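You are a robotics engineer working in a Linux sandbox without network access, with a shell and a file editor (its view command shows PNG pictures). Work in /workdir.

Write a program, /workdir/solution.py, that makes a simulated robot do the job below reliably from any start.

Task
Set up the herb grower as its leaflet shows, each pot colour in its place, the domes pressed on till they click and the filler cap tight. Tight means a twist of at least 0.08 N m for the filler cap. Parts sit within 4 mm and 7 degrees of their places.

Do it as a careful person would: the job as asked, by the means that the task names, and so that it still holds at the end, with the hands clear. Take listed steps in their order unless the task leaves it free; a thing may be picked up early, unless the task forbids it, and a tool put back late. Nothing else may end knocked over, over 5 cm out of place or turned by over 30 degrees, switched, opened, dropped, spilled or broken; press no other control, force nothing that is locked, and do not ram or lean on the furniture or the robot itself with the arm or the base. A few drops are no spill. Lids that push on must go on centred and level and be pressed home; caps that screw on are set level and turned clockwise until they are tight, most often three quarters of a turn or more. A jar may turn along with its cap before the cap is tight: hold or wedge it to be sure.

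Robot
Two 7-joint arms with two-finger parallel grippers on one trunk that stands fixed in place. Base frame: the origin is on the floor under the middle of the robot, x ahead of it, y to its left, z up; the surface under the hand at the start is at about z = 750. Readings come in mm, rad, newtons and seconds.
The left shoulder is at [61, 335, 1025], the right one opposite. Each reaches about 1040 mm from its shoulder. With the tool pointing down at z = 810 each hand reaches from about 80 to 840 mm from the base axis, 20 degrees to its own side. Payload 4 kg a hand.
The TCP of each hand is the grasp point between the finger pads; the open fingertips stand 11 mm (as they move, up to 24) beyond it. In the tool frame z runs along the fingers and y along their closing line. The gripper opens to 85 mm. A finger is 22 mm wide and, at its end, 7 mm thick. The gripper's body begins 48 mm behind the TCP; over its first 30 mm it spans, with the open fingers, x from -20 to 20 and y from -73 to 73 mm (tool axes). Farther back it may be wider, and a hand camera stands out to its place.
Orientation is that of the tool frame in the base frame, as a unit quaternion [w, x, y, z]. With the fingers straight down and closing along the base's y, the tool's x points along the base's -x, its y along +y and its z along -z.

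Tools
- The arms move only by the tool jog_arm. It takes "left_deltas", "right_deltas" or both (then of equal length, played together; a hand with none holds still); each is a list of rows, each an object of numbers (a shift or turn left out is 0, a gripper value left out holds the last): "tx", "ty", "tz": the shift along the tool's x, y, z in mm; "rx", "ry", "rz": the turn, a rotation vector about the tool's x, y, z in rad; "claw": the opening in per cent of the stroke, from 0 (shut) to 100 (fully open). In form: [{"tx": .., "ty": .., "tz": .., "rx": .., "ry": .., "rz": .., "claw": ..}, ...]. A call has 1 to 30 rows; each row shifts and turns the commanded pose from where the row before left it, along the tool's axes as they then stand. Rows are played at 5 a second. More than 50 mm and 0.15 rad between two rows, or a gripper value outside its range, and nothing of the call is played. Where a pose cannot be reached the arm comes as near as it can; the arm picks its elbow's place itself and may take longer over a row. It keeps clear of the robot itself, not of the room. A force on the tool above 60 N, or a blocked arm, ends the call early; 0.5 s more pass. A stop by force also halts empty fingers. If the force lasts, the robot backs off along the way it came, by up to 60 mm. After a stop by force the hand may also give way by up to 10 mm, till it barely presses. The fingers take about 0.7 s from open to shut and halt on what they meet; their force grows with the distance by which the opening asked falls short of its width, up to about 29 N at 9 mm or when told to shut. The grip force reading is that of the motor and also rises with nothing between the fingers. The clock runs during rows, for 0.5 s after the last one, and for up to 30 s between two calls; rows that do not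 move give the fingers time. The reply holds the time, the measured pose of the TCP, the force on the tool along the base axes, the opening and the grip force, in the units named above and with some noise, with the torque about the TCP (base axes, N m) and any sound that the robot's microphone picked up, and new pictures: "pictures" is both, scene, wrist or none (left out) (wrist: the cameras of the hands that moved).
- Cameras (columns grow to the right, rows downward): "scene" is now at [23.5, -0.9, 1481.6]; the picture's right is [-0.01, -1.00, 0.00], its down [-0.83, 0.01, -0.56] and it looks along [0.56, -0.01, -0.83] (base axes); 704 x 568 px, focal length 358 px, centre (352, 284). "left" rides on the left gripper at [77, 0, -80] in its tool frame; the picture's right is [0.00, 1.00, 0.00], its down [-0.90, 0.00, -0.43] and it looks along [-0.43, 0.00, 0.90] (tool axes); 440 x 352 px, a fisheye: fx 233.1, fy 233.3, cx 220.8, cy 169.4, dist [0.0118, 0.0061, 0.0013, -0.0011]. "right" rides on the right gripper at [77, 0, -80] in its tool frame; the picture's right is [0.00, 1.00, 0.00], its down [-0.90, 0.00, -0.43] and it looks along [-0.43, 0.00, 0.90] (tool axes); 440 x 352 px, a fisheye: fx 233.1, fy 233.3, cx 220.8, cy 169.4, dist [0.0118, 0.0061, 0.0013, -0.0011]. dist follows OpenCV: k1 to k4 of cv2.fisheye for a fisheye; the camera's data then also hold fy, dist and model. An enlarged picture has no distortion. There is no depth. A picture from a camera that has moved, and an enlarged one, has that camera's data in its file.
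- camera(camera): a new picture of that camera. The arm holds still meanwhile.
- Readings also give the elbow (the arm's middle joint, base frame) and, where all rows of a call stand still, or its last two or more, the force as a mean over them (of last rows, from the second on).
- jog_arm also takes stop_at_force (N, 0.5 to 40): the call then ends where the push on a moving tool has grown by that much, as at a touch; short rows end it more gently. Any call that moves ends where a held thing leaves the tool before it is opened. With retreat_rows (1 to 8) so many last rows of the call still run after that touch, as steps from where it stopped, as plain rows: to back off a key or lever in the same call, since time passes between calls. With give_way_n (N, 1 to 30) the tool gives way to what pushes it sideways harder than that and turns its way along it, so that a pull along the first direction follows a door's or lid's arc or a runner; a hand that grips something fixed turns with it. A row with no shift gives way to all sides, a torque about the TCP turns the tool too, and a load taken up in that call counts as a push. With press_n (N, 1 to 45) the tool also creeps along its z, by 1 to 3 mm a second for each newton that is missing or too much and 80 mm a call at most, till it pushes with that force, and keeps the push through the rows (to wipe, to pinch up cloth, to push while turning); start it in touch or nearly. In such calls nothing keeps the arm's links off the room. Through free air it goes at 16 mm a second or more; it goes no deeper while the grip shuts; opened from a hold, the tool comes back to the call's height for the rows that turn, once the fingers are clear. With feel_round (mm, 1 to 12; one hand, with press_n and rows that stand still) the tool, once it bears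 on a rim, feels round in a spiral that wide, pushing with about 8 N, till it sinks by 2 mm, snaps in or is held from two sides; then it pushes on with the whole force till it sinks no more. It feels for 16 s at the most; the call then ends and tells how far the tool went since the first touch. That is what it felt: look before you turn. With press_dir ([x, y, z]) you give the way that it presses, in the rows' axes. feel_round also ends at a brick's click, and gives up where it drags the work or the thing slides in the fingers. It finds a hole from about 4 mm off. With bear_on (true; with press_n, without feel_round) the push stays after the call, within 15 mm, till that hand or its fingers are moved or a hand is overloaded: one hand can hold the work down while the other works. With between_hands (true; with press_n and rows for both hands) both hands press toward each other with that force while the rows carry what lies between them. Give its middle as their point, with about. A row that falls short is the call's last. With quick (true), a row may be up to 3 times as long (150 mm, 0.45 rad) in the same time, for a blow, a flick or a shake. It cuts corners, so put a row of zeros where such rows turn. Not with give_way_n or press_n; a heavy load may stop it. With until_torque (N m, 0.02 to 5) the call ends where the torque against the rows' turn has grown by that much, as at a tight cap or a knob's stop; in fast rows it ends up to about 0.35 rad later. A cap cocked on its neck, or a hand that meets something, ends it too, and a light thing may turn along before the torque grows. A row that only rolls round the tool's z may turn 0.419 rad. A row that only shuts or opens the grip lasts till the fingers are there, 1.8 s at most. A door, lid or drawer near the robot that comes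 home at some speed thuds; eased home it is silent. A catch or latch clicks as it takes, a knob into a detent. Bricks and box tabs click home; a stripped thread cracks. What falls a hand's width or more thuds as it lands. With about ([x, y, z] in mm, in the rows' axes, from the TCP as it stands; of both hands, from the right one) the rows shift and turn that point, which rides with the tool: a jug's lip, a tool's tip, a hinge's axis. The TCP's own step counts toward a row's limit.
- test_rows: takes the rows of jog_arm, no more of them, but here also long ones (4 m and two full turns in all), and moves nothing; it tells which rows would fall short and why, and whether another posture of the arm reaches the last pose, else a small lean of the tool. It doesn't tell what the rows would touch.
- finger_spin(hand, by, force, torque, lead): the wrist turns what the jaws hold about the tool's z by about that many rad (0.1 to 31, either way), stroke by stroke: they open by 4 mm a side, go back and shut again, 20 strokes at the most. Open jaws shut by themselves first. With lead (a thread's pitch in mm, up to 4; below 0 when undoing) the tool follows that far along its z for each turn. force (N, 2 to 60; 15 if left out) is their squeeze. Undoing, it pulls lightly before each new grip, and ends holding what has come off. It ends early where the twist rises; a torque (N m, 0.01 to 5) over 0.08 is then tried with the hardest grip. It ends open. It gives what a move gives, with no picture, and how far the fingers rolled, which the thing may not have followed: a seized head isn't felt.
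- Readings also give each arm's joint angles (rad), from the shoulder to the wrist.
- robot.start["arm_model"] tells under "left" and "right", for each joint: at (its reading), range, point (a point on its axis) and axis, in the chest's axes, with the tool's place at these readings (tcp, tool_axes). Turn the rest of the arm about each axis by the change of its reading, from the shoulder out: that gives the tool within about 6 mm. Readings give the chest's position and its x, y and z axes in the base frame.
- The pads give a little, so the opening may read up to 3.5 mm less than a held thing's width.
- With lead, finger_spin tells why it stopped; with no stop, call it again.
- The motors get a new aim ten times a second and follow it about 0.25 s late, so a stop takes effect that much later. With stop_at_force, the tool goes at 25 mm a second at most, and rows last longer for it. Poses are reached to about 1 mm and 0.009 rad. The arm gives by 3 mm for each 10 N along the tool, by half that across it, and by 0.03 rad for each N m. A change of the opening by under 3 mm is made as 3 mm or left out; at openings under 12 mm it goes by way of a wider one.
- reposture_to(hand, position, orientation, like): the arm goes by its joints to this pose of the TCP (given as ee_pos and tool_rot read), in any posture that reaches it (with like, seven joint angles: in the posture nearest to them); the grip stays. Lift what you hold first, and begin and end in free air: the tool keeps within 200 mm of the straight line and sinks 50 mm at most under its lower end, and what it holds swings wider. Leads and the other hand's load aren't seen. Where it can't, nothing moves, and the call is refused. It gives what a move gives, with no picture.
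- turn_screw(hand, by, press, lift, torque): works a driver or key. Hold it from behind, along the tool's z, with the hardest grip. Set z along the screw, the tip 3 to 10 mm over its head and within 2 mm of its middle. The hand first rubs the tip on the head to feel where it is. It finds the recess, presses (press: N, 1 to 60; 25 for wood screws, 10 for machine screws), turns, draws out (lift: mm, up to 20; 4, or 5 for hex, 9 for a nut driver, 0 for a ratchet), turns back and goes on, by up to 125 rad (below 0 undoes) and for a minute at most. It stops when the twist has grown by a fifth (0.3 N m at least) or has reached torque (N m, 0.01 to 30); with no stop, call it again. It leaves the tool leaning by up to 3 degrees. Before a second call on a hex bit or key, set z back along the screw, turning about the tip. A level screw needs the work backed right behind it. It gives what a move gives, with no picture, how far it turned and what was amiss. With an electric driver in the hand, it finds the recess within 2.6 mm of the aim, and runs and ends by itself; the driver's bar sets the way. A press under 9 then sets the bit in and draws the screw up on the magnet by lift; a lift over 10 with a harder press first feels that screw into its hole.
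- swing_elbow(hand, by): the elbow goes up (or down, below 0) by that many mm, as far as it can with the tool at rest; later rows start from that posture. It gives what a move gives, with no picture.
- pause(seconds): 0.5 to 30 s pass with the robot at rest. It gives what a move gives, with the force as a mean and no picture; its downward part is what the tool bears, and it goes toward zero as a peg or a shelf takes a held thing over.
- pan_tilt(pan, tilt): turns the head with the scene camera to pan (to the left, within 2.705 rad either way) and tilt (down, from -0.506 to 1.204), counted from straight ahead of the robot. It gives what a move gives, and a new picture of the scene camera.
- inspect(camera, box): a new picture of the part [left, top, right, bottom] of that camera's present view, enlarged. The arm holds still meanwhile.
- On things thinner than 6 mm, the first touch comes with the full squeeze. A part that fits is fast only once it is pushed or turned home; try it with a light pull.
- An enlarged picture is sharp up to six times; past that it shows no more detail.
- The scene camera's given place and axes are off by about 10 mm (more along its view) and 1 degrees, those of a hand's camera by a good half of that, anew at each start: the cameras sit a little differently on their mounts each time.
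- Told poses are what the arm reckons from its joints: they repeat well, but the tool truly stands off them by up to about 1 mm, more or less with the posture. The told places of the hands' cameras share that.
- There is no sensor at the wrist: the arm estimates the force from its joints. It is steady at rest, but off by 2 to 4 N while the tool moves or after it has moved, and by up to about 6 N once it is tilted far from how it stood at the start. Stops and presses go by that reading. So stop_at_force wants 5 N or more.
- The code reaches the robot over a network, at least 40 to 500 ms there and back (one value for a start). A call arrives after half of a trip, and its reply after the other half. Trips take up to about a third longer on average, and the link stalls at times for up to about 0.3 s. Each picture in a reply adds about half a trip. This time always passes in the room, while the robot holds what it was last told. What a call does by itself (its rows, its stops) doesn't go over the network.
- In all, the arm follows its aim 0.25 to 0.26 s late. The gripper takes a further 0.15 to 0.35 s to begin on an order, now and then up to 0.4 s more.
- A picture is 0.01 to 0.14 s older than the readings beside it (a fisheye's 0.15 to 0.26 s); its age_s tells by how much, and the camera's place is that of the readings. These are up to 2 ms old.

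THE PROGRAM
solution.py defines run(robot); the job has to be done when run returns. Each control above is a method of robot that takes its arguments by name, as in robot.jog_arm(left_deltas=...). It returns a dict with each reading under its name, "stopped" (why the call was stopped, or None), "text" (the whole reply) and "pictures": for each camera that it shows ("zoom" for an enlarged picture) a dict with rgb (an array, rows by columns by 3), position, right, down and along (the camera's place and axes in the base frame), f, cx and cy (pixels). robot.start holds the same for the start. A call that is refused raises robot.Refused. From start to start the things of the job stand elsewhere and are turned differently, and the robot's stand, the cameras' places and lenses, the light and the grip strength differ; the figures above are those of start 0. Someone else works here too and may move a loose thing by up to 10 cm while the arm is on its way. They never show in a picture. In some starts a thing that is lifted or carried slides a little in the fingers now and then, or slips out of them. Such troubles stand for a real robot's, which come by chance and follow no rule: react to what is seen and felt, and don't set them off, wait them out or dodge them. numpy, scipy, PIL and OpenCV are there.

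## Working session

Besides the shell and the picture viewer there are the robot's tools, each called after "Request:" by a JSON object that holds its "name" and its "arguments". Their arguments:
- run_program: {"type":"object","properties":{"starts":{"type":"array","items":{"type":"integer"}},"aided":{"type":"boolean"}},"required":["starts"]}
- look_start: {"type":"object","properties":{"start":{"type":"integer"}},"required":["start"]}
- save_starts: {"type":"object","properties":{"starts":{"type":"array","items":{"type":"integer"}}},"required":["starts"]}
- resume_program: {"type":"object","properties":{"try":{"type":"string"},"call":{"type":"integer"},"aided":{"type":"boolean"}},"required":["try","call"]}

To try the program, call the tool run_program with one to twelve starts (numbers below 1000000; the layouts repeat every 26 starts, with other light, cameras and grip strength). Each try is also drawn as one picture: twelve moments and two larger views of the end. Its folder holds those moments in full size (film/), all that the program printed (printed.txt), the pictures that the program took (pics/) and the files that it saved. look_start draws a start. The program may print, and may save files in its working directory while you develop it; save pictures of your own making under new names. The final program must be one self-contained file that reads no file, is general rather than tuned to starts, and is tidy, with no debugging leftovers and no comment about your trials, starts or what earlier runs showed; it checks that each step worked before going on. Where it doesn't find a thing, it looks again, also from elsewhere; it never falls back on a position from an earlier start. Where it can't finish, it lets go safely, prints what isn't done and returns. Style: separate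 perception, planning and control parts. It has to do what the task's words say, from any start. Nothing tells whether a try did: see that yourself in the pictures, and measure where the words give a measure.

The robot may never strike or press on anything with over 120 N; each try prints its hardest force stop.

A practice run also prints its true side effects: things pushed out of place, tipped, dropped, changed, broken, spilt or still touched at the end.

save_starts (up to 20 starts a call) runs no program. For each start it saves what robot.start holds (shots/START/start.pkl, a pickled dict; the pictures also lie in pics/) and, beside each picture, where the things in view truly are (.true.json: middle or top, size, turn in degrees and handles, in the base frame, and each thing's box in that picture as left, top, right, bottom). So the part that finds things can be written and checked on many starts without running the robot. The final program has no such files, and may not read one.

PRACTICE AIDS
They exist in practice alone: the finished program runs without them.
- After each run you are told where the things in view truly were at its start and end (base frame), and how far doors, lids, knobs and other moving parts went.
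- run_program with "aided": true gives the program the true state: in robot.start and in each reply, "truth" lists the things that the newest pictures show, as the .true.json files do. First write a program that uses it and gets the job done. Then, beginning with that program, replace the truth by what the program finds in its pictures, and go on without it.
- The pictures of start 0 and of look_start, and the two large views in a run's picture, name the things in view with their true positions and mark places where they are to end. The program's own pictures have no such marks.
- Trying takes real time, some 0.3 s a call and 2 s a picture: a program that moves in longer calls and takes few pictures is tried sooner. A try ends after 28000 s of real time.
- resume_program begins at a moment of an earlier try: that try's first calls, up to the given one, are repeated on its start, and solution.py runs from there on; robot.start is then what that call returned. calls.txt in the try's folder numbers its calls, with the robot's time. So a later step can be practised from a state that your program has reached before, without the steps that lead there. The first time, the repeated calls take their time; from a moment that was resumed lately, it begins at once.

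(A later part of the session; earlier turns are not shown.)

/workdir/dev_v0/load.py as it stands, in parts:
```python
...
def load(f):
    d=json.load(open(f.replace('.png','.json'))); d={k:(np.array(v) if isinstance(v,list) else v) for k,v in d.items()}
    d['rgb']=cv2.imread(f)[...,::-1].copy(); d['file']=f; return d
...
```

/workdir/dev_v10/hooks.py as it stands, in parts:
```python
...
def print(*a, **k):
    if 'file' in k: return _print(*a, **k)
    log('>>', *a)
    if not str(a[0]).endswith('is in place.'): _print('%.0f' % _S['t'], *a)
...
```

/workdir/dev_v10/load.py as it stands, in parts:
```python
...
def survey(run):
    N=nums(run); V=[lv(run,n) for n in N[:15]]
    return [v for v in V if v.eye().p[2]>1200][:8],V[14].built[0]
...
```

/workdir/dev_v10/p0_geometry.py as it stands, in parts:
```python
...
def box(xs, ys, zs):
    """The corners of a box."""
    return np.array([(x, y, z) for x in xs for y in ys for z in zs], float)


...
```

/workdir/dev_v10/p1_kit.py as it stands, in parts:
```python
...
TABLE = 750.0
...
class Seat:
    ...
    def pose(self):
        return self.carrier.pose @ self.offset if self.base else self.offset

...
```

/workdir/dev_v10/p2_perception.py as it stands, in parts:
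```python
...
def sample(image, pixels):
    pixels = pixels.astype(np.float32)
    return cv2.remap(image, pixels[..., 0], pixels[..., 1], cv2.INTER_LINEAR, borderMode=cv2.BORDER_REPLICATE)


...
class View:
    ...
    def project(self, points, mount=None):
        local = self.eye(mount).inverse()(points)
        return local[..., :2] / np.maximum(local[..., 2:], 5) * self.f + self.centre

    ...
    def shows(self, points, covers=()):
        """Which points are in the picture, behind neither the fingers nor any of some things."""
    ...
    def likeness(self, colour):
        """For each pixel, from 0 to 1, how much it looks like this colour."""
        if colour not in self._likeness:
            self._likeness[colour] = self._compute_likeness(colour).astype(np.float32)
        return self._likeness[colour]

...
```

View /workdir/tmp/a.png

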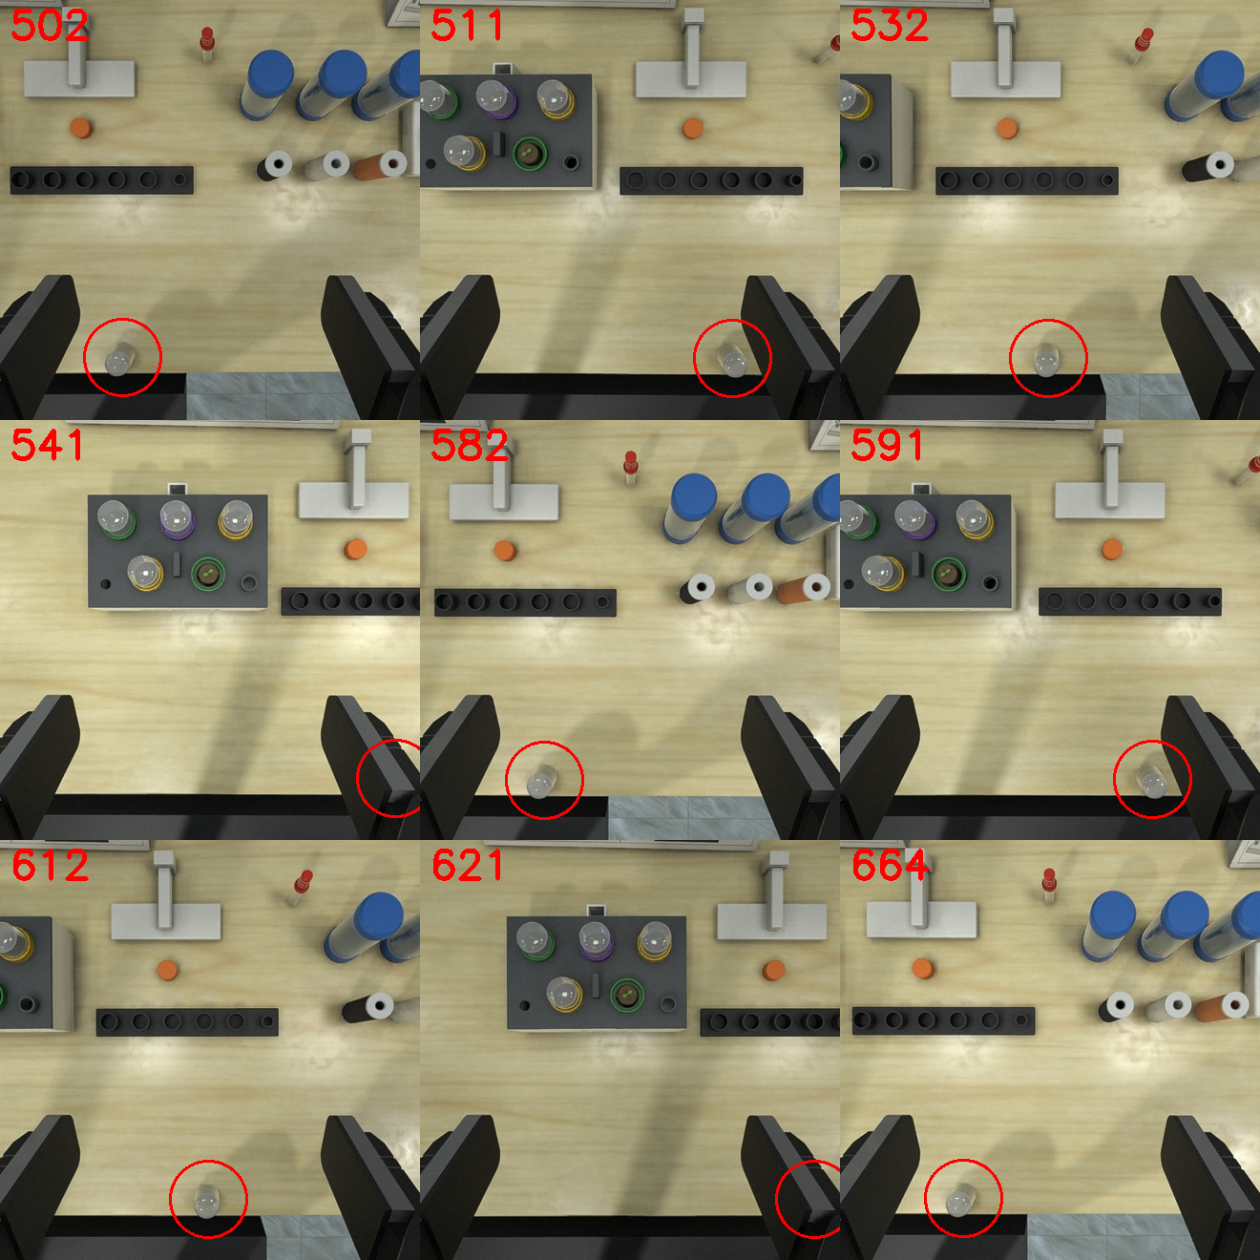

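```bash
cd /workdir && sed -n 330,655p dev/p2_perception.py
```

```text
    twists = np.c_[places[:, :2], np.zeros((len(places), 3)), places[:, 2]]
    scores = Scanner(view, thing, step, solids_of(covers)).scores(thing, twists, thing.middle)
    scores -= 0.03 * np.linalg.norm(places[:, :2], axis=1) / reach
    near = Thing(thing.kind, thing.pose.moved(twists[scores.argmax()], thing.middle))
    pose, _ = fit([view], near, (2 * step, 2 * step, 0, 0, 0, 0.03 * (len(yaws) > 1)), 2 * step, covers=covers)
    return pose, fit([view], Thing(thing.kind, pose), (1.5, 1.5, 1.5, 0, 0, 0), 2 * step, covers=covers)[1]


def fit_held(view, load, grip, axes, gap, slid=False):
    """The pose of a part between the fingers, and how well it fits.

    The axes are those at the time of the grasp: level across the fingers, along their closing line, and up.
    A part can be off along the first; one that has slid also along the last and about the second.
    The pole is only taken to turn, since a shift would look no different at the one end of it that shows.
    """
    pivot, kind = load.pose(grip.point), load.kind.held
    if kind.is_round:
        kind = kind.squeezed(load.pose.R.T @ axes[:, 1], min(1, (gap + 0.8) / grip.width))
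    thing = Thing(kind, load.pose)
    lever = np.linalg.norm(kind.points - grip.point, axis=1).max()
    play = np.array((0, 0, 15) if load.kind is POLE else (7, 8, 10) if slid else (2, 0, 0))
    for step, counts in ((1.2, play), (0.5, 4 * (play > 0))):
        steps = box(*(np.arange(-count, count + 1) * step for count in counts))
        twists = np.c_[steps[:, :2] @ axes[:, [0, 2]].T, np.outer(steps[:, 2] / lever, axes[:, 1])]
        scores = Scanner(view, thing, step).scores(thing, twists, pivot) - 0.006 * np.linalg.norm(steps, axis=1)
        thing.pose = thing.pose.moved(twists[scores.argmax()], pivot)
    along, up, about = np.where(play > 0, (1, 1, 0.02), (0.08, 0.08, 0.003))
    return fit([view], thing, (along, 0.3, up, 0.004, about, 0.005), 1.0, axes, pivot)


def fit_resting(views, thing, reach=5.0, covers=(), height=0.0):
    """Fits a part that can only slide and turn on its support."""
    spins = 0 if thing.kind.is_round and abs(thing.pose.R[2, 2]) > 0.9 else 0.1
    return fit(views, thing, (reach, reach, height, 0, 0, spins), reach, covers=covers)


def fit_free(views, thing, covers=()):
    """The likeliest poses of a round part that may stand, lie or lean in any way, by views from several sides."""
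    kind, beside = thing.kind, solids_of(covers, thing.middle[2])
    scanners = {step: [Scanner(view, thing, step, beside) for view in views] for step in (4, 2)}

    def placed(pose, vector, step, count):
        """The best score and pose of the part once it is turned by a vector of its own frame and shifted about."""
        guess = Thing(kind, pose @ Pose().moved(np.r_[0, 0, 0, vector], kind.middle))
        shifts = box(*[np.arange(-count, count + 1) * step] * 3)
        scores = sum(scanner.scores(guess, np.c_[shifts, 0 * shifts], guess.middle, 50) for scanner in scanners[step])
        return scores.max(), guess.pose.shifted(shifts[scores.argmax()])

    tilts = [tilt * turn(Z * yaw) @ Y for tilt in np.arange(0, 181, 22.5) * DEG
             for yaw in np.linspace(0, 2 * np.pi, max(1, round(16 * np.sin(tilt))), endpoint=False)]
    coarse = sorted((placed(Pose(thing.middle - kind.middle), tilt, 4, 4) for tilt in tilts), key=lambda way: -way[0])
    poses = []
    for pose in [placed(pose, flip, 4, 1)[1] for _, pose in coarse[:5] for flip in (0 * Y, np.pi * Y)]:
        _, pose = max((placed(pose, tilt, 2, 3) for tilt in plate(*[(-0.17, 0, 0.17)] * 2, 0)), key=lambda way: way[0])
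        for reach in (4.0, 3.0):
            pose, _ = fit(views, Thing(kind, pose), (3, 3, 3, 0.15, 0.15, 0.15), reach, covers=covers)
        poses.append(pose)
    return poses


def fit_leaning(views, thing, covers=()):
    """The likeliest poses of a flat part that lies near by and may lean on something, by views from several sides."""
    kind, rng = thing.kind, np.random.default_rng(0)
    scanners = {step: [Scanner(view, thing, step) for view in views] for step in (12, 8, 5, 3)}

    def improved(pose, twists, step):
        """The best score and pose that some twists about its middle give the part."""
        guess = Thing(kind, pose)
        scores = sum(scanner.scores(guess, twists, guess.middle, 60) for scanner in scanners[step])
        return scores.max(), pose.moved(twists[scores.argmax()], guess.middle)

    shifts = box(*[np.arange(-144, 145, 12)] * 2, np.arange(0, 111, 22))
    ways = [improved(resting(kind, rest, yaw, thing.middle, TABLE), np.c_[shifts, 0 * shifts], 12)
            for rest in kind.rests for yaw in np.arange(0, 360, 10) * DEG]
    for step, count in ((12, 16), (12, 12), (8, 10), (8, 8), (5, 6), (5, 6), (3, 4)):
        ways = sorted(ways, key=lambda way: -way[0])[:count]
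        for share in (1, 0.5):
            twists = np.vstack([np.zeros(6), rng.normal(size=(500, 6)) * share * step * np.repeat([1, 3 / kind.size], 3)])
            ways = [improved(pose, twists, step) for _, pose in ways]
    return [fit(views, Thing(kind, pose), (3, 3, 3, 0.05, 0.05, 0.05), 4.0, covers=covers)[0]
            for pose in [pose for _, pose in ways] + [thing.pose]]


# ---- Finding parts by colour and silhouette ------------------------------------------------

class Finder:
    """Matches the silhouettes of one kind of part to the patches of its colour in one view."""

    def __init__(self, view, kind, floor, covers):
        self.view, self.kind, self.floor = view, kind, floor
        scale = view.table_scale
        self.shrink = min(1.0, (100 if kind.size > 100 else 36) / (kind.size * scale))
        self.scale = scale * self.shrink
        self.border = int(kind.size * self.scale) + 8
        like = view.likeness(kind.colour)
        if kind.size < 100:
            like = cv2.morphologyEx(like, cv2.MORPH_CLOSE, disc(2.5 * scale))
        self.like = self._shrunk(like, 0)
        self.known = self._shrunk((~(view.blind | view.cover(covers, 2))).astype(np.float32), 0)
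        self.like *= self.known

    def _shrunk(self, image, outside):
        small = cv2.resize(image, None, fx=self.shrink, fy=self.shrink, interpolation=cv2.INTER_AREA)
        return cv2.copyMakeBorder(small, *[self.border] * 4, cv2.BORDER_CONSTANT, value=outside)

    def _project(self, points):
        return (self.view.project(points) + 0.5) * self.shrink - 0.5 + self.border

    def _unproject(self, pixel, z):
        return self.view.unproject((pixel - self.border + 0.5) / self.shrink - 0.5, z)

    def _silhouette(self, pose):
        """The part's mask, and the pixel at which that mask begins."""
        marks = [self._project(patch) for patch in self.kind.patches(pose)]
        corner = np.floor(np.vstack(marks).min(0)).astype(int) - 5
        size = np.minimum(np.ceil(np.vstack(marks).max(0)).astype(int) + 6 - corner, 400)
        mask = np.zeros(size[::-1], np.uint8)
        for mark in marks:
            fill(mask, mark - corner)
        for upper, _ in self.kind.holes:
            fill(mask, self._project(pose(upper)) - corner, 0)
        return mask, corner

    def _match(self, pose, reach):
        """Slides the silhouette by up to `reach` pixels; gives the best score and the pose there."""
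        mask, corner = self._silhouette(pose)
        low = np.maximum(corner - reach, 0)
        high = np.minimum(corner + mask.shape[::-1] + reach, self.like.shape[::-1])
        if np.any(high - low < mask.shape[::-1]) or not mask.any():
            return 0.0, pose
        window = np.s_[low[1]:high[1], low[0]:high[0]]
        like, unknown = self.like[window], 1 - self.known[window]
        inner = mask.astype(np.float32)
        ring = cv2.dilate(inner, disc(4)) - inner
        scores = (cv2.matchTemplate(like + 0.5 * unknown, inner / inner.sum(), cv2.TM_CCORR)
                  - cv2.matchTemplate(like + 0.1 * unknown, ring / ring.sum(), cv2.TM_CCORR))
        _, score, _, at = cv2.minMaxLoc(scores)
        middle = np.vstack(self.kind.patches(pose)).mean(0)
        return score, pose.shifted(self._unproject(self._project(middle) + low + at - corner, middle[2]) - middle)

    def _candidates(self, pixel, attitude):
        steps = 1 if self.kind.is_round and abs(attitude[2, 2]) > 0.9 else 24 if self.kind.is_round else 90
        for yaw in np.arange(steps) * 2 * np.pi / steps:
            pose = resting(self.kind, attitude, yaw, (0, 0), self.floor)
            middle = np.vstack(self.kind.patches(pose)).mean(0)
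            yield pose.shifted(self._unproject(pixel, middle[2]) - middle)

    def _best(self, pixel, reach):
        best = (0.0, None)
        for rank, attitude in enumerate(self.kind.rests):
            _, pose = max((self._match(pose, reach) for pose in self._candidates(pixel, attitude)), key=lambda m: m[0])
            score, pose = self._match(pose, 3)
            best = max(best, (score - 0.03 * bool(rank), pose), key=lambda m: m[0])
            if best[0] > 0.85:
                break
        return best

    def find(self):
        """The parts of this kind that the view shows."""
        things = []
        count, labels, stats, _ = cv2.connectedComponentsWithStats((self.like > 0.5).astype(np.uint8))
        for label in range(1, count):
            for _ in range(3):
                pixels = np.argwhere((labels == label) & (self.like > 0.5))[:, ::-1]
                if len(pixels) < 20:
                    break
                area = self._silhouette(next(self._candidates(pixels.mean(0), self.kind.rests[0])))[0].sum()
                if not 0.3 < len(pixels) / max(area, 1) < 5:
                    break
                reach = int(max(5, np.ptp(pixels, axis=0).max() * (0.2 if len(pixels) < 1.3 * area else 0.5)))
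                score, pose = self._best(pixels.mean(0), reach)
                if score < 0.45:
                    break
                things.append(Thing(self.kind, pose, score))
                used = np.zeros(self.like.shape, np.uint8)
                for mark in self.kind.marks_at(pose):
                    fill(used, self._project(pose(mark)))
                used = cv2.dilate(used, disc(1)) > 0
                self.like[used], self.known[used] = 0, 0
        return things


def colour_match(view, thing, covers):
    """How much more a part's silhouette has of the part's colour than the ring around it."""
    inner = view.cover(thing.kind.patches(thing.pose))
    inner &= ~view.cover([thing.pose(upper) for upper, _ in thing.kind.holes])
    ring = view.cover(thing.solids(), 6 * view.scale(thing.middle)) & ~view.cover(thing.solids(), 1)
    clear = ~view.blind & ~view.cover(solids_of(covers, thing.middle[2]))
    like = view.likeness(thing.colour)
    inside, around = (like[mask & clear].sum() / max(10, np.sum(mask & clear)) for mask in (inner, ring))
    return inside - 0.7 * around


def shows_sprout(view, pot):
    """Whether the bare top of a plug, with its sprout, shows in a pot."""
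    spot = view.cover([pot.pose(lathe([(11, POT_FLOOR + PLUG.height + rise) for rise in (0, 6)]))])
    return view.likeness('peat')[spot].sum() > 0.22 * spot.sum() and view.likeness('green')[spot].sum() > 0.03 * spot.sum()


def shows_in_seat(view, seat, pose, quality):
    """Whether a fit of this quality means that a part is in its seat; some outlines are easily met by other things."""
    if seat.kind is POLE:
        top = view.cover([pose(plate((-5, 5), (-9, 9), POLE_LENGTH))])
        return quality > 0.45 and view.likeness('grey')[top].sum() > 0.7 * top.sum()
    return quality > 0.6 and (seat.kind not in (PLUG, DOME) or shows_sprout(view, seat.carrier) == (seat.kind is PLUG))


def orient_cap(views, pose):
    """A pose of the cap, or that pose end over end, whichever has the cap's hollow where close views show one."""
    def hollowness(pose):
        facing = [view for view in views if view.scale(pose.p) > 1.2
                  and angle_between(pose.p - view.eye().p, pose.R[:, 2]) < 72 * DEG]
        return fit(facing, Thing(CAP_HOLLOW, pose), (0.5, 0.5, 0.5, 0, 0, 0), 1.5)[1] - 0.6 if facing else 0.0

    return max(pose, pose @ Pose().moved(np.r_[0, 0, 0, Y * np.pi], CAP.middle), key=hollowness)


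# ---- The tank, and the cameras' mounts as measured on it --------------------------------------

def tank_rim(view, near, reach, yaws):
    """The tank within `reach` of a place, by the thin light line of its rim; None if it doesn't show.

    Its rim is sought at several heights, since the camera may be nearer or farther than it is told to be.
    """
    cell, best = 1.5, (0.2, None)
    steps = np.arange(-reach - 150, reach + 150, cell)
    xs, ys = np.meshgrid(near[0] + steps, near[1] + steps)
    for floor in TABLE + np.arange(-21, 22, 7 if reach < 100 else 14):
        pixels = view.project(np.stack([xs, ys, np.full_like(xs, floor + TANK_RIM)], -1))
        light = sample(np.log(view.rgb[..., 2] + 6), pixels)
        line = ramp(cv2.morphologyEx(light, cv2.MORPH_TOPHAT, disc(4)), 0.02, 0.12) * view.holds(pixels)
        line = cv2.GaussianBlur((line * sample(view.likeness('grey'), pixels)).astype(np.float32), (0, 0), 1.2)
        for yaw in yaws:
            template = np.zeros((200, 200), np.float32)
            corners = flat_pose(0, 0, 0, yaw)(plate((-73.2, 73.2), (-118.2, 118.2), 0))[[0, 1, 3, 2], :2] / cell + 100
            cv2.polylines(template, [np.round(corners).astype(np.int32)], True, 1.0)
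            _, score, _, at = cv2.minMaxLoc(cv2.matchTemplate(line, template / template.sum(), cv2.TM_CCORR))
            if score > best[0]:
                best = (score, Thing(TANK, flat_pose(xs[0, at[0] + 100], ys[at[1] + 100, 0], floor, yaw), score))
    return best[1]


def sight_tank(view, near, reach, yaws):
    """The tank as one view shows it, scored by how well its shape fits; None if it doesn't show."""
    seen = tank_rim(view, near, reach, yaws)
    if seen:
        seen.pose, seen.score = fit([view], seen, (5, 5, 10, 0.015, 0.015, 0.02), 5.0)
    return seen if seen and seen.score > 0.75 else None


def find_tank(views):
    """The tank as the best of some views from above shows it; None if none does."""
    tanks = filter(None, (sight_tank(view, view.eye().p, 260, np.arange(-30, 31, 2) * DEG) for view in views))
    tank = max(tanks, key=lambda thing: thing.score, default=None)
    return tank and Thing(TANK, flat_pose(*tank.pose.p[:2], TABLE, bearing(tank.pose.R[:, 0])))


def solve_mounts(edges, tank):
    """Sets the tank's pose and the cameras' mounts to suit its edges in some views, each a little off by itself."""
    cameras = list({e.view.camera.name: e.view.camera for e in edges}.values())
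    sigma = np.r_[30, 30, 0.3, 0.05, np.tile(np.repeat([6, 0.012], 3), len(cameras)),
                  np.tile(np.repeat([0.7, 0.0014], 3), len(edges))]

    def posed(x):
        return tank.pose.moved(np.r_[x[:3], 0, 0, x[3]], tank.pose.p)

    def misses(x):
        pose, mounts = posed(x), x[4:].reshape(-1, 6)
        return np.concatenate([e.misses(pose, mounts[cameras.index(e.view.camera)] + own)
                               for e, own in zip(edges, mounts[len(cameras):])])

    x = np.zeros(len(sigma))
    for tolerance in (100, 3, 1):
        x = robust_solve(misses, x, sigma, tolerance)
    tank.pose = posed(x)
    for camera, mount in zip(cameras, x[4:].reshape(-1, 6)):
        camera.mount = mount


def calibrate(views, tank):
    """Learns the tank's pose and the mounts of the cameras from some views; gives the views that bear them out."""
    yaws = bearing(tank.pose.R[:, 0]) + np.arange(-3, 3.1, 1.5) * DEG
    sightings = [(view, sight_tank(view, tank.middle, 40, yaws)) for view in views]
    edges = [Edges(view, TANK, seen.pose, (), 2.0) for view, seen in sightings if seen]
    for _ in range(2):
        if edges:
            solve_mounts(edges, tank)
        fits = [(view, *fit([view], tank, (3, 3, 3, 0.01, 0.01, 0.02))) for view in views if share_shown(view, tank) > 0.4]
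        edges = [Edges(view, TANK, pose, (), 2.0) for view, pose, quality in fits
                 if quality > 0.75 and length(pose(TANK.middle) - tank.middle) < 6]
    return [e.view for e in edges]


# ---- What is on the table ------------------------------------------------------------------

CELL, MAP_CORNER, MAP_SHAPE = 2.0, np.array([100.0, -900.0]), (520, 900)
SURE = 0.62                                     # the score from which a sighting is trusted
TALLEST = 330.0                                 # the height taken for what no view sees past


def overlap(a, b):
    """Whether two things would have to share the same room."""
    if RACK in (a.kind, b.kind) and (a.kind.is_round or b.kind.is_round):
        return False
    if length(a.middle - b.middle) > 0.7 * (a.kind.size + b.kind.size):
        return False
    return any(other.depth_of(np.vstack([thing.pose(thing.kind.skin)] + [s.mean(0) for s in thing.solids()])).max() > 2.2
               for thing, other in ((a, b), (b, a)))


def paint(things, grow=0):
    """A map of the table with the height of some things; only a flat part that leans is drawn with its slope."""
    heights = np.full(MAP_SHAPE, TABLE, np.float32)
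    level = [thing for thing in things if not thing.leans]
    for solid in sorted(solids_of(level), key=lambda solid: solid[:, 2].max()):
        fill(heights, (solid[:, :2] - MAP_CORNER)[:, ::-1] / CELL, float(solid[:, 2].max()))
    for solid in solids_of(thing for thing in things if thing.leans):
        under = np.zeros(MAP_SHAPE, np.uint8)
        fill(under, (solid[:, :2] - MAP_CORNER)[:, ::-1] / CELL)
        roof, places = np.array([plane for plane in faces(solid) if plane[2] > 0.2]), np.argwhere(under) * CELL + MAP_CORNER
        tops = (-(places @ roof[:, :2].T + roof[:, 3]) / roof[:, 2]).min(1)
        heights[under > 0] = np.maximum(heights[under > 0], tops)
    return cv2.dilate(heights, disc(grow / CELL)) if grow else heights


class Bench:
```

```bash
cd /workdir && cat dev/load.py | head -80; cat t45.py | head -60; cat dev/hooks.py | head -90; ls runs | sed 's/_start.*//' | uniq -c | tail -30
```

```text
import glob,json,cv2,numpy as np,time,pickle,sys
sys.path.insert(0,'/workdir')
from mont import mont
for f in sorted(glob.glob('/workdir/dev/p[0-9]_*.py')): exec(compile(open(f).read(),f,'exec'))
np.set_printoptions(suppress=True,precision=2,linewidth=220)
_h=open('/workdir/dev/hooks.py').read(); exec(_h[_h.index('def draw('):_h.index('_look = Hand')])
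KN={k.name:k for k in KINDS+[TANK]}
class Cam: pass
_cams={}
def lv(run,n,mount=None):
    run=glob.glob(f'/workdir/runs/{run}*')[0] if '/' not in run else run
    d=pickle.load(open(f'{run}/views/{n:04d}.pkl','rb'))
    if (run,d['name']) not in _cams:
        c=Cam(); c.name=d['name']; c.wood=d['wood']; c.mount=np.zeros(6)
        for f in sorted(glob.glob(f'{run}/views/*.pkl'))[::-1]:
            e=pickle.load(open(f,'rb'))
            if e['name']==c.name: c.mount=e['mount']; c.wood=e['wood']; break
        _cams[run,d['name']]=c
    p,R=d['told']; raw=cv2.imdecode(d['jpg'],1)
    v=View(dict(rgb=raw,position=p,right=R[:,0],down=R[:,1],along=R[:,2],f=d['f'],cx=d['centre'][0]+.5,cy=d['centre'][1]+.5),_cams[run,d['name']],d['fingers'])
    T=lambda L:[Thing(KN[n],Pose(p,R),s) for n,p,R,s in L]
    v.n=n; v.raw=raw; v.tool=Pose(*d['tool']); v.truth=d['truth']; v.built=T(d['built']); v.loose=T(d['loose']); v.load=(T(d['load']) or [None])[0]
    return v
def nums(run):
    run=glob.glob(f'/workdir/runs/{run}*')[0] if '/' not in run else run
    return [int(f[-8:-4]) for f in sorted(glob.glob(f'{run}/views/*.pkl'))]
def survey(run):
    N=nums(run); V=[lv(run,n) for n in N[:15]]
    return [v for v in V if v.eye().p[2]>1200][:8],V[14].built[0]
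def mapim(b):
    a=np.clip((b.clutter-TABLE)*.77,0,255).astype(np.uint8); g=paint(b.things())-TABLE; g=np.clip((g>0)*80+g*2,0,255).astype(np.uint8)
    return np.dstack([np.where(a>0,120,0).astype(np.uint8),g,a])[::-1,::-1]
M=(255,0,255)
exec(open('t17.py').read().split("if __name__")[0])
def bench_at(run,n,before):
    b,S,seat=state(run,before); v=lv(run,n)
    b.built=v.built; b.tank=v.built[0]; b.loose=v.loose
    for s,t in zip(S,b.built): s.part=t
    return b,S,S[len(b.built)]
def last_state(run,n): return max(k for k in (int(f[-6:-2]) for f in glob.glob(f'runs/{run}/states/*')) if k<n)
if __name__=='__main__':
    run='021_start60'; b,S,seat=bench_at(run,257,last_state(run,257))
    t=[t for t in b.loose if t.kind is PLUG and t.middle[2]>820][0]
    print(t.middle,t.pose.R[:,2])
    R=Relief(b)
    for g in PLUG.grips+PLUG.spare_grips+[Grip((0,0,52),24.7,4),Grip((0,0,58),24.7,4)]:
        D=[(R.depth(tool(hand_skin(g.width+12,g.width)),2,False),strain(1,tool),tl(tool)) for _,tool in grasps(t,[g])]
        print(g.point,len(D),min(D) if D else '')


# ---------------- development hooks ----------------
import time as _time, os as _os, pickle as _pickle, traceback as _tb
np.set_printoptions(suppress=True, precision=2, linewidth=220)
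SEED = 0
_S = dict(t=0.0, n=0, truth=None, job=None)
def log(*a):
    with open('log.txt', 'a') as f: print('%6.1f' % _S['t'], *a, file=f)
_print = print
def print(*a, **k):
    if 'file' in k: return _print(*a, **k)
    log('>>', *a)
    if not str(a[0]).endswith('is in place.'): _print('%.0f' % _S['t'], *a)
def _ps(p): return '%s r%s' % (p.p.round(1), np.degrees(turn_vector(p.R)).round(1))
def _tool(p):
    c = turn_onto(p.R[:, 2], -Z) @ p.R[:, 0]
    return '%s yaw %.0f tilt %.0f' % (p.p.round(1), np.degrees(bearing(c)), np.degrees(np.arcsin(p.R[2, 0])))
class _Robot:
    def __init__(s, r):
        s._r = r; s.start = r.start; s.Refused = r.Refused
        if globals().get('_STATE'):
            s.start = dict(r.pause(seconds=0.5)); s.start['pictures'] = {n: r.camera(camera=n)['pictures'][n] for n in ('left', 'right')}
    def __getattr__(s, name):
        f = getattr(s._r, name)
        def call(**kw):
            r = f(**kw); _S['n'] += 1
            _S['t'] = r.get('time_s', _S['t'])
            if _S['t'] > 2300 and not _S.get('over'): _S['over'] = 1; raise KeyError('dev time cap')
            if r.get('truth'): _S['truth'] = r['truth']
            h = kw.get('hand') or ('left' if 'left_deltas' in kw else 'right')
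            if name == 'test_rows':
                if 'fall short' in r['text']: log('  #%d test_rows' % _S['n'], r['text'][:300])
            elif name != 'inspect':
                opt = {k: (np.round(v, 2).tolist() if not isinstance(v, str) else v) for k, v in kw.items() if 'deltas' not in k and k not in ('hand', 'press_dir', 'like', 'orientation')}
                rows = kw.get(h + '_deltas', [])
                w, x, y, z = r[h + '_tool_rot']; P = Pose(r[h + '_ee_pos'], Rotation.from_quat([x, y, z, w]).as_matrix())
                known = ('stopped', 'text', 'pictures', 'time_s', 'truth', 'chest position', 'chest axes', 'head pan, tilt')
                extra = {k: v for k, v in r.items() if k not in known and not k.startswith(('left_', 'right_', 'left joints', 'right joints', 'stopped'))}
                log('  #%d' % _S['n'], name[:4], h[0], len(rows), opt or '', _tool(P), 'F', r[h + '_ft_force'], 'g', r[h + '_finger_gap'], 'q', np.round(r[h + '_joint angles'], 1), extra or '', r['stopped'] or '')
                if 'feel_round' in kw or name == 'finger_spin':
                    with open('texts.txt', 'a') as g: _print('#%d' % _S['n'], r['text'], file=g)
            return r
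        return call
def draw(view, things, covers=(), k=1):
    im = cv2.resize(np.clip(view.rgb[..., ::-1], 0, 255).astype(np.uint8), None, fx=k, fy=k)
    for t, col in things:
        if share_shown(view, t) == 0: continue
        P, N = outline(view, t.kind, t.pose); P = t.pose(P); P = P[view.shows(P, [c for c in covers if c is not t])]
        for u, v in (view.project(P) + .5) * k - .5: cv2.circle(im, (int(round(u)), int(round(v))), 0, col, -1)
        u, v = view.project(t.middle) * k
        if abs(u) < 5000 and abs(v) < 5000 and t.score != 1: cv2.putText(im, '%s%.2f' % (t.kind.name[:3], t.score), (int(u) + 10, int(v)), 0, .4, (255, 0, 0), 1)
    return im
_look = Hand.look
def _hlook(s, *a, **k):
    v = _look(s, *a, **k); v.n = _S['n']; v.truth = _S['truth']; v.drawn = []
    _os.makedirs('views', exist_ok=True)
    with open('views/%04d.pkl' % v.n, 'wb') as f:
        J = _S['job']; B = J.bench
        ser = lambda T: [(t.kind.name, t.pose.p, t.pose.R, t.score) for t in T]
        _pickle.dump(dict(jpg=cv2.imencode('.png', v.raw)[1], told=(v.told.p, v.told.R), f=v.f, centre=v.centre, name=s.name, wood=s.camera.wood, mount=s.camera.mount, fingers=v.fingers,
                          tool=(s.pose.p, s.pose.R), truth=v.truth, built=ser(B.built) if B else [], loose=ser(B.loose) if B else [], load=ser([s.load]) if s.kind else []), f)
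    return v
Hand.look = _hlook
_vinit = View.__init__
def _vi(s, picture, *a): _vinit(s, picture, *a); s.raw = picture['rgb']
View.__init__ = _vi
def _true(view, thing, pose):
    T = [t for t in (getattr(view, 'truth', None) or []) if thing.kind.name.split()[-1] in t['name'] and 'centre' in t]
    if not T: return ''
    m = pose(thing.kind.middle); t = min(T, key=lambda t: length(m - t['centre']))
    return 'true-err %s tilt %s yaw %s' % ((m - t['centre']).round(1), t['tilt'], t['yaw']) if length(m - t['centre']) < 30 else ''
_fit = fit; _quiet = [0]
def fit(views, thing, *a, **k):
    pose, q = _fit(views, thing, *a, **k)
    if not _quiet[0]:
        v = views[-1]
        log('    fit', v.n, thing.kind.name, 'q %.2f' % q, 'moved', (pose(thing.kind.middle) - thing.middle).round(1), np.degrees(turn_vector(pose.R @ thing.pose.R.T)).round(1), _true(v, thing, pose))
        v.drawn += [(Thing(thing.kind, pose), (255, 0, 255) if not v.drawn else (0, 255, 255))]
        _os.makedirs('ov', exist_ok=True); cv2.imwrite('ov/%04d.jpg' % v.n, draw(v, v.drawn, [c for c in k.get('covers', ()) if c.kind is not v.drawn[0][0].kind or len(v.drawn) == 1]))
    return pose, q
def _hush(f):
    def g(*a, **k):
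        _quiet[0] += 1
        try: return f(*a, **k)
        finally: _quiet[0] -= 1
    return g
_cal = _hush(calibrate)
def calibrate(views, tank):
    r = _cal(views, tank); log('calibrated on', len(r), 'tank', _ps(tank.pose), {v.camera.name: (v.camera.mount * [1, 1, 1, 1e3, 1e3, 1e3]).round(1) for v in r}); return r
      1 004
      1 005
      6 006
      1 007
      1 008
      2 009
      2 010
      4 011
      1 012
      1 013
      1 014
      4 015
      2 016
      2 017
     12 018
     12 019
      1 020
     12 021
     12 025
     12 026
      1 027
      1 028
      1 029
      1 030
     12 031
      1 032
      1 033
      1 034
      1 035
     12 036
```

```bash
cd /workdir && cat dev/p4_control.py
```

```text
# ======================================================================================
# Control
# ======================================================================================

class Trouble(Exception):
    """Something did not go as planned."""


class OutOfReach(Trouble):
    """An arm cannot get to a pose."""


class Slipped(Trouble):
    """A part has left the fingers."""


class Hand:
    """One arm with its gripper and camera. Each move starts from the pose that was last read."""

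    def __init__(self, robot, name):
        self.robot, self.name = robot, name
        self.side = 1 if name == 'left' else -1
        self.lens = robot.start['pictures'][name]
        self.camera = Camera(name)
        self.kind = None                        # the kind of the part that it holds,
        self.hold = Pose()                      # that part's pose in the tool frame,
        self.grip = None                        # where it has hold of it,
        self.axes = np.eye(3)                   # and which ways were level and up as it took it
        self.sounds = ''                        # what has been heard since this was last emptied
        self.parked = False
        self._read(robot.start)

    def _read(self, reply):
        w, x, y, z = reply[self.name + '_tool_rot']
        self.pose = Pose(reply[self.name + '_ee_pos'], Rotation.from_quat([x, y, z, w]).as_matrix())
        self.gap = reply[self.name + '_finger_gap']
        self.force = np.array(reply[self.name + '_ft_force'])
        self.joints = np.array(reply[self.name + '_joint angles'])
        self.reply = reply
        return reply

    def _call(self, control, **arguments):
        try:
            reply = getattr(self.robot, control)(**arguments)
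        except self.robot.Refused as refusal:
            raise Trouble(f'{control} was refused: {refusal}') from refusal
        self.sounds += str(reply.get('heard', ''))
        return reply

    @property
    def load(self):
        return Thing(self.kind, self.pose @ self.hold)

    def points(self, gap):
        """Points on the hand, opened this far, and on what it holds, in the tool frame."""
        if self.kind:
            return np.vstack([hand_skin(self.grip.width, self.grip.width), self.hold(self.kind.skin)])
        gap = min(STROKE, 10 * np.ceil(gap / 10))
        return hand_skin(gap, gap)

    def _rows(self, poses, stride=None, swing=0.13):
        """The rows that lead through some poses, in steps of at most `stride` mm and `swing` rad if so asked."""
        if stride:
            poses = self._paced(poses, stride, swing)
        steps = [a.inverse() @ b for a, b in zip([self.pose] + poses, poses)]
        return [dict(zip(('tx', 'ty', 'tz', 'rx', 'ry', 'rz'), map(float, np.r_[step.p, turn_vector(step.R)])))
                for step in steps]

    def _paced(self, poses, stride, swing):
        poses = [self.pose] + poses
        twists = [np.r_[b.p - a.p, turn_vector(b.R @ a.R.T)] for a, b in zip(poses, poses[1:])]
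        times = np.cumsum([0] + [max(length(t[:3]) / stride, length(t[3:]) / swing, 1e-6) for t in twists])
        paced = []
        for time in np.linspace(0, times[-1], int(np.ceil(times[-1])) + 1)[1:]:
            leg = min(np.searchsorted(times, time), len(twists)) - 1
            share = (time - times[leg]) / (times[leg + 1] - times[leg])
            paced.append(poses[leg].moved(twists[leg] * share, poses[leg].p))
        return paced

    def _jog(self, rows, **options):
        """Plays rows; tells whether they were stopped early, and raises Slipped if the load is lost."""
        self.parked = False
        for first in range(0, len(rows), 30):
            reply = self._read(self._call('jog_arm', **{self.name + '_deltas': rows[first:first + 30]}, **options))
            if self.kind and (self.gap < 0.8 * self.grip.least or 'left the tool' in (reply['stopped'] or '')):
                name, self.kind = self.kind.name, None
                raise Slipped(f'the {name} left the fingers')
            if reply['stopped']:
                return True
        return False

    def reaches(self, poses):
        picked = [poses[i] for i in np.unique(np.linspace(0, len(poses) - 1, 30).round().astype(int))]
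        return 'fall short' not in self._call('test_rows', **{self.name + '_deltas': self._rows(picked)})['text']

    def follow(self, poses, gap=None):
        """Goes through some poses in free air and comes to rest, with empty fingers at `gap` if it is given."""
        rows = self._rows(poses, 22 if self.kind else 45) + [{'tz': 0.0}] * 2
        if gap is not None and not self.kind:
            rows[0]['claw'] = 100 * gap / STROKE
        if self._jog(rows):
            raise Trouble(f'the {self.name} arm was stopped: {self.reply["stopped"]}')

    def rise(self, by):
        self.follow([self.pose.shifted(Z * by)])

    def feel_to(self, target, stride=4.0, expected=-np.inf):
        """Goes down to a pose unless it meets something on the way; tells whether it did.

        The force reading drifts, so a touch above the height at which one is expected has to be felt twice.
        """
        touch = np.inf
        for _ in range(5):
            over = Pose((*target.p[:2], max(target.p[2], self.pose.p[2] - 1)), target.R)
            if not self._jog(self._rows([over, target], stride), stop_at_force=7):
                return False
            if self.pose.p[2] < expected or self.pose.p[2] > touch - 1.5:
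                break
            touch, stride = self.pose.p[2], min(stride, 2.5)
        return True

    def press(self, force, **options):
        """Presses straight down with a force."""
        self._jog([{'tz': 0.0}] * 5, press_n=force, press_dir=list(self.pose.R.T @ -Z), **options)

    def relax(self):
        """Takes the push off what the hand bears on."""
        if self.force[2] > 8:
            self._jog(self._rows([self.pose.shifted(Z * (self.force[2] - 4) / 3.3)]) + [{'tz': 0.0}] * 2)

    def set_gap(self, gap):
        self._jog([{'claw': 100 * min(gap, STROKE) / STROKE}])

    def grasp(self, thing, grip):
        """Shuts the fingers on a part; tells whether they have got something as wide as it."""
        self.set_gap(0)
        if not grip.least < self.gap < grip.width + 3:
            return False
        self.kind, self.grip, self.hold = thing.kind, grip, self.pose.inverse() @ thing.pose
        self.hold.p[1] -= self.hold(grip.point)[1]
        up = unit(self.pose.R[2] * (1, 0, 1))
        self.axes = np.c_[np.cross(Y, up), Y, up]
        return True

    def release(self):
        self.kind = None
        self.set_gap(self.grip.width + RELEASE)

    def screw(self, by, torque):
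        """Turns what it holds clockwise; gives how far it went, and whether the twist rose to this torque."""
        self.kind = None
        reply = self._read(self._call('finger_spin', hand=self.name, by=by, force=25, torque=torque, lead=CAP_PITCH))
        return reply['fingers rolled'], 'twist' in (reply['stopped'] or '')

    def unscrew(self):
        """Turns what it holds anticlockwise until that has come off, and has hold of it again."""
        kind, self.kind = self.kind, None
        self._read(self._call('finger_spin', hand=self.name, by=-18, force=25, lead=-CAP_PITCH))
        self.set_gap(0)
        self.kind = kind

    def reposture(self, pose):
        """Goes to a pose high in free air by the joints, ending with the elbow up and the wrist unwound."""
        x, y, z, w = Rotation.from_matrix(pose.R).as_quat()
        self._read(self._call('reposture_to', hand=self.name, position=pose.p.tolist(), orientation=[w, x, y, z],
                              like=posture(self.side, pose)[0].tolist()))

    def _pixel(self, points):
        """Where some points are in the fisheye picture."""
        local = (self.pose @ CAMERA).inverse()(points)
        angle = np.arctan2(np.linalg.norm(local[:, :2], axis=1), local[:, 2])
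        return unit(local[:, :2]) * angle[:, None] * self.lens['f'] + (self.lens['cx'], self.lens['cy'])

    def look(self, points=None, half=120):
        """A view of some points, or else of the middle of the fisheye picture, `half` pixels to each side."""
        middle = np.array([self.lens['cx'], self.lens['cy']])
        if points is not None:
            pixels = np.clip(self._pixel(points), middle - (185, 168), middle + (185, 168))
            middle, half = (pixels.min(0) + pixels.max(0)) / 2, np.ptp(pixels, axis=0) / 2
        corners = np.r_[np.maximum(middle - half, 0), np.minimum(middle + half, self.lens['rgb'].shape[1::-1])]
        picture = self._call('inspect', camera=self.name, box=corners.tolist())['pictures']['zoom']
        return View(picture, self.camera, [self.pose(solid) for solid in finger_solids(self.gap)])
```

```bash
cd /workdir && cat > t60.py <<'E'
exec(open('dev/load.py').read())
def front_edge(views):
    """How far ahead the table begins: the nearest line across it from which on most of what is in sight is wood."""
    xs = np.arange(380, 130, -4)
    spots = box(xs, np.arange(-500, 501, 10), (TABLE,))
    shown = np.array([view.shows(spots) for view in views]).reshape(len(views), len(xs), -1)
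    wood = np.array([sample(view.likeness('wood'), view.project(spots)[None])[0] for view in views]).reshape(shown.shape)
    share = (wood * shown).sum((0, 2)) / np.maximum(shown.sum((0, 2)), 1)
    return xs, share
if __name__=='__main__':
  seen=set(); ims=[]
  for r in sorted(glob.glob('runs/0[12][15689]_*')+glob.glob('runs/031*'))[::-1]:
    s=int(r.split('start')[1])%26
    if s in seen or not glob.glob(r+'/views/*'): continue
    try: V,tank=survey(r)
    except Exception as e: continue
    seen.add(s); xs,sh=front_edge(V)
    print(r,s,tank.pose.p.round(),'edge',xs[np.argmax(sh<0.3)] if (sh<.3).any() else None,' '.join('%d'%(min(9,x*10)) for x in sh))
    ims.append(cv2.resize(V[3].raw[...,::-1],(200,200)))
  while len(ims)%7: ims.append(0*ims[0])
  cv2.imwrite('tmp/a.png',np.vstack([np.hstack(ims[i:i+7]) for i in range(0,len(ims),7)]))
E
python3 t60.py
```

```text
runs/031_start139 9 [ 565. -141.  750.] edge 200 9 9 9 9 9 9 9 9 9 9 9 8 9 9 9 9 9 9 9 9 8 8 8 8 8 8 8 8 8 9 9 9 9 9 9 9 9 9 9 9 9 9 9 9 9 2 0 0 0 0 0 0 0 0 0 0 0 0 0 0 0 0 0
runs/031_start138 8 [564.  10. 750.] edge 200 7 8 8 8 8 8 8 9 9 9 9 9 9 9 9 9 9 9 9 9 9 9 9 9 9 9 9 9 9 9 9 9 9 9 9 9 9 9 9 9 9 9 9 9 9 2 0 0 0 0 0 0 0 0 0 0 0 0 0 0 0 0 0
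runs/031_start137 7 [565.  10. 750.] edge 200 7 7 7 8 8 9 9 9 9 9 9 9 9 9 9 9 9 9 9 9 9 9 9 9 9 9 9 9 9 9 9 9 9 9 9 9 9 9 9 9 9 9 9 9 9 0 0 0 0 0 0 0 0 0 0 0 0 0 0 0 0 0 0
runs/031_start136 6 [565. -40. 750.] edge 200 9 9 9 9 9 9 9 8 8 8 9 8 9 9 9 9 9 9 9 9 9 9 9 9 9 9 9 9 9 9 9 9 9 9 9 9 9 9 9 9 9 9 9 9 9 1 0 0 0 0 0 0 0 0 0 0 0 0 0 0 0 0 0
runs/031_start135 5 [565. -91. 750.] edge 200 9 9 9 9 9 9 9 9 9 9 9 9 9 9 9 9 9 9 9 9 9 9 9 9 9 9 9 9 9 9 9 9 9 9 9 9 9 9 9 9 9 9 9 9 9 0 0 0 0 0 0 0 0 0 0 0 0 0 0 0 0 0 0
runs/031_start134 4 [565. -89. 750.] edge 196 8 8 8 8 8 8 8 8 8 8 9 9 9 9 9 9 9 9 9 9 9 9 9 9 9 9 9 9 9 9 9 9 9 9 9 9 9 9 9 9 9 9 9 9 9 3 0 0 0 0 0 0 0 0 0 0 0 0 0 0 0 0 0
runs/031_start133 3 [565. -40. 750.] edge 200 8 8 8 8 8 8 8 8 8 8 8 8 8 8 8 8 8 8 8 8 9 9 9 9 9 9 9 9 9 9 9 9 9 9 9 9 9 9 9 9 9 9 9 9 9 0 0 0 0 0 0 0 0 0 0 0 0 0 0 0 0 0 0
runs/031_start132 2 [565. -91. 750.] edge 200 7 7 7 7 7 6 6 6 6 6 7 7 8 8 9 9 9 9 9 9 9 9 9 9 9 9 9 9 9 9 9 9 9 9 9 9 9 9 9 9 9 9 9 9 9 2 0 0 0 0 0 0 0 0 0 0 0 0 0 0 0 0 0
runs/031_start131 1 [565.  11. 750.] edge 200 9 9 9 9 9 9 9 9 9 9 9 9 9 9 9 9 9 9 9 9 9 9 9 9 9 9 9 9 9 9 9 9 9 9 9 9 9 9 9 9 9 9 9 9 9 1 0 0 0 0 0 0 0 0 0 0 0 0 0 0 0 0 0
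runs/031_start130 0 [565. -40. 750.] edge 200 8 8 8 8 8 8 8 8 8 8 8 8 8 8 8 8 8 8 8 8 8 8 9 9 9 9 9 9 9 9 9 9 9 9 9 9 9 9 9 9 9 9 9 9 9 1 0 0 0 0 0 0 0 0 0 0 0 0 0 0 0 0 0
runs/031_start129 25 [565. -40. 750.] edge 200 9 9 9 9 9 9 9 9 9 9 9 9 9 9 9 9 9 9 9 9 9 9 9 9 9 9 9 9 9 9 9 9 9 9 9 9 9 9 9 9 9 9 9 9 9 0 0 0 0 0 0 0 0 0 0 0 0 0 0 0 0 0 0
runs/031_start128 24 [565.  10. 750.] edge 200 8 8 8 8 8 8 9 9 9 9 9 9 9 9 9 9 9 9 9 9 9 9 9 9 9 9 9 9 9 9 9 9 9 9 9 9 9 9 9 9 9 9 9 9 9 1 0 0 0 0 0 0 0 0 0 0 0 0 0 0 0 0 0Traceback (most recent call last):
  File "/workdir/t60.py", line 17, in <module>
    seen.add(s); xs,sh=front_edge(V)
                       ~~~~~~~~~~^^^
  File "/workdir/t60.py", line 6, in front_edge
    shown = np.array([view.shows(spots) for view in views]).reshape(len(views), len(xs), -1)
ValueError: cannot reshape array of size 0 into shape (0,63,newaxis)
```

```bash
cd /workdir && sed -i 's/    seen.add(s); xs,sh=front_edge(V)/    if len(V)<8: continue\n    seen.add(s); xs,sh=front_edge(V)/' t60.py && python3 t60.py | tail -14 | cut -c1-180
```

```text
runs/026_start127 23 [565.  11. 750.] edge 200 8 8 9 9 9 9 9 9 9 9 9 9 9 9 9 9 9 9 9 9 9 9 9 9 9 9 9 9 9 9 9 9 9 9 9 9 9 9 9 9 9 9 9 9 9 2 0 0 0 0 0 0 0 0 0 0 0 0 0 0 0 0 0
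runs/026_start126 22 [615. -40. 750.] edge 248 8 8 8 7 7 7 7 7 7 8 8 8 8 8 8 9 9 9 9 9 9 9 9 9 9 9 9 9 9 9 9 9 7 0 0 0 0 0 0 0 0 0 0 0 0 0 0 0 0 0 0 0 0 0 0 0 0 0 0 0 0 0 0
runs/026_start125 21 [615.  10. 750.] edge 248 9 9 9 9 9 9 9 9 9 9 9 9 9 9 9 9 9 9 9 9 9 9 9 9 9 9 9 9 9 9 9 9 7 0 0 0 0 0 0 0 0 0 0 0 0 0 0 0 0 0 0 0 0 0 0 0 0 0 0 0 0 0 0
runs/026_start124 20 [566. -39. 750.] edge 200 9 9 9 9 9 9 9 9 9 9 9 9 9 9 9 9 9 9 9 9 9 9 9 9 9 9 9 9 9 9 9 9 9 9 9 9 9 9 9 9 9 9 9 9 9 0 0 0 0 0 0 0 0 0 0 0 0 0 0 0 0 0 0
runs/026_start123 19 [615. -40. 750.] edge 248 8 8 8 8 8 8 8 8 8 8 8 9 9 9 9 9 9 9 9 9 9 9 9 9 9 9 9 9 9 9 9 9 6 0 0 0 0 0 0 0 0 0 0 0 0 0 0 0 0 0 0 0 0 0 0 0 0 0 0 0 0 0 0
runs/026_start122 18 [564.  10. 750.] edge 200 9 9 9 9 9 9 9 9 9 9 9 9 9 9 9 9 9 9 9 9 9 9 9 9 9 9 9 9 9 9 9 9 9 9 9 9 9 9 9 9 9 9 9 9 9 2 0 0 0 0 0 0 0 0 0 0 0 0 0 0 0 0 0
runs/026_start121 17 [565.  11. 750.] edge 200 9 9 9 9 9 9 9 9 9 9 9 9 9 9 9 9 9 9 9 9 9 9 9 9 9 9 9 9 9 9 9 9 9 9 9 9 9 9 9 9 9 9 9 9 9 2 0 0 0 0 0 0 0 0 0 0 0 0 0 0 0 0 0
runs/026_start120 16 [615.  10. 750.] edge 248 9 9 9 9 9 9 9 9 9 9 9 9 9 9 9 9 9 9 9 9 9 9 9 9 9 9 9 9 9 9 9 9 7 0 0 0 0 0 0 0 0 0 0 0 0 0 0 0 0 0 0 0 0 0 0 0 0 0 0 0 0 0 0
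runs/026_start119 15 [565.  60. 750.] edge 200 8 9 9 9 9 9 9 9 9 9 9 9 9 9 9 9 9 9 9 9 9 9 9 9 9 9 9 9 9 9 9 9 9 9 9 9 9 9 9 9 9 9 9 9 9 0 0 0 0 0 0 0 0 0 0 0 0 0 0 0 0 0 0
runs/026_start118 14 [565.  10. 750.] edge 200 9 9 9 9 9 9 9 9 9 9 9 9 9 9 9 9 9 9 9 9 9 9 9 9 9 9 9 9 9 9 9 9 9 9 9 9 9 9 9 9 9 9 9 9 9 2 0 0 0 0 0 0 0 0 0 0 0 0 0 0 0 0 0
runs/026_start117 13 [565.  10. 750.] edge 200 9 9 9 9 9 9 9 9 9 9 9 9 9 9 9 9 9 9 9 9 9 9 9 9 9 9 9 9 9 9 9 9 9 9 9 9 9 9 9 9 9 9 9 9 9 0 0 0 0 0 0 0 0 0 0 0 0 0 0 0 0 0 0
runs/026_start116 12 [565. -40. 750.] edge 200 9 9 9 9 9 9 9 9 9 9 9 9 9 9 9 9 9 9 9 9 9 9 9 9 9 9 9 9 9 9 9 9 9 9 9 9 9 9 9 9 9 9 9 9 9 0 0 0 0 0 0 0 0 0 0 0 0 0 0 0 0 0 0
runs/025_start115 11 [565.  10. 750.] edge 200 8 8 8 8 8 9 9 9 9 9 9 9 9 9 9 9 9 9 9 9 9 9 9 9 9 9 9 9 9 9 9 9 9 9 9 9 9 9 9 9 9 9 9 9 9 2 0 0 0 0 0 0 0 0 0 0 0 0 0 0 0 0 0
runs/025_start114 10 [665.  11. 750.] edge 300 9 9 9 9 9 9 9 9 9 9 9 9 9 9 9 9 9 9 9 9 1 0 0 0 0 0 0 0 0 0 0 0 0 0 0 0 0 0 0 0 0 0 0 0 0 0 0 0 0 0 0 0 0 0 0 0 0 0 0 0 0 0 0
```

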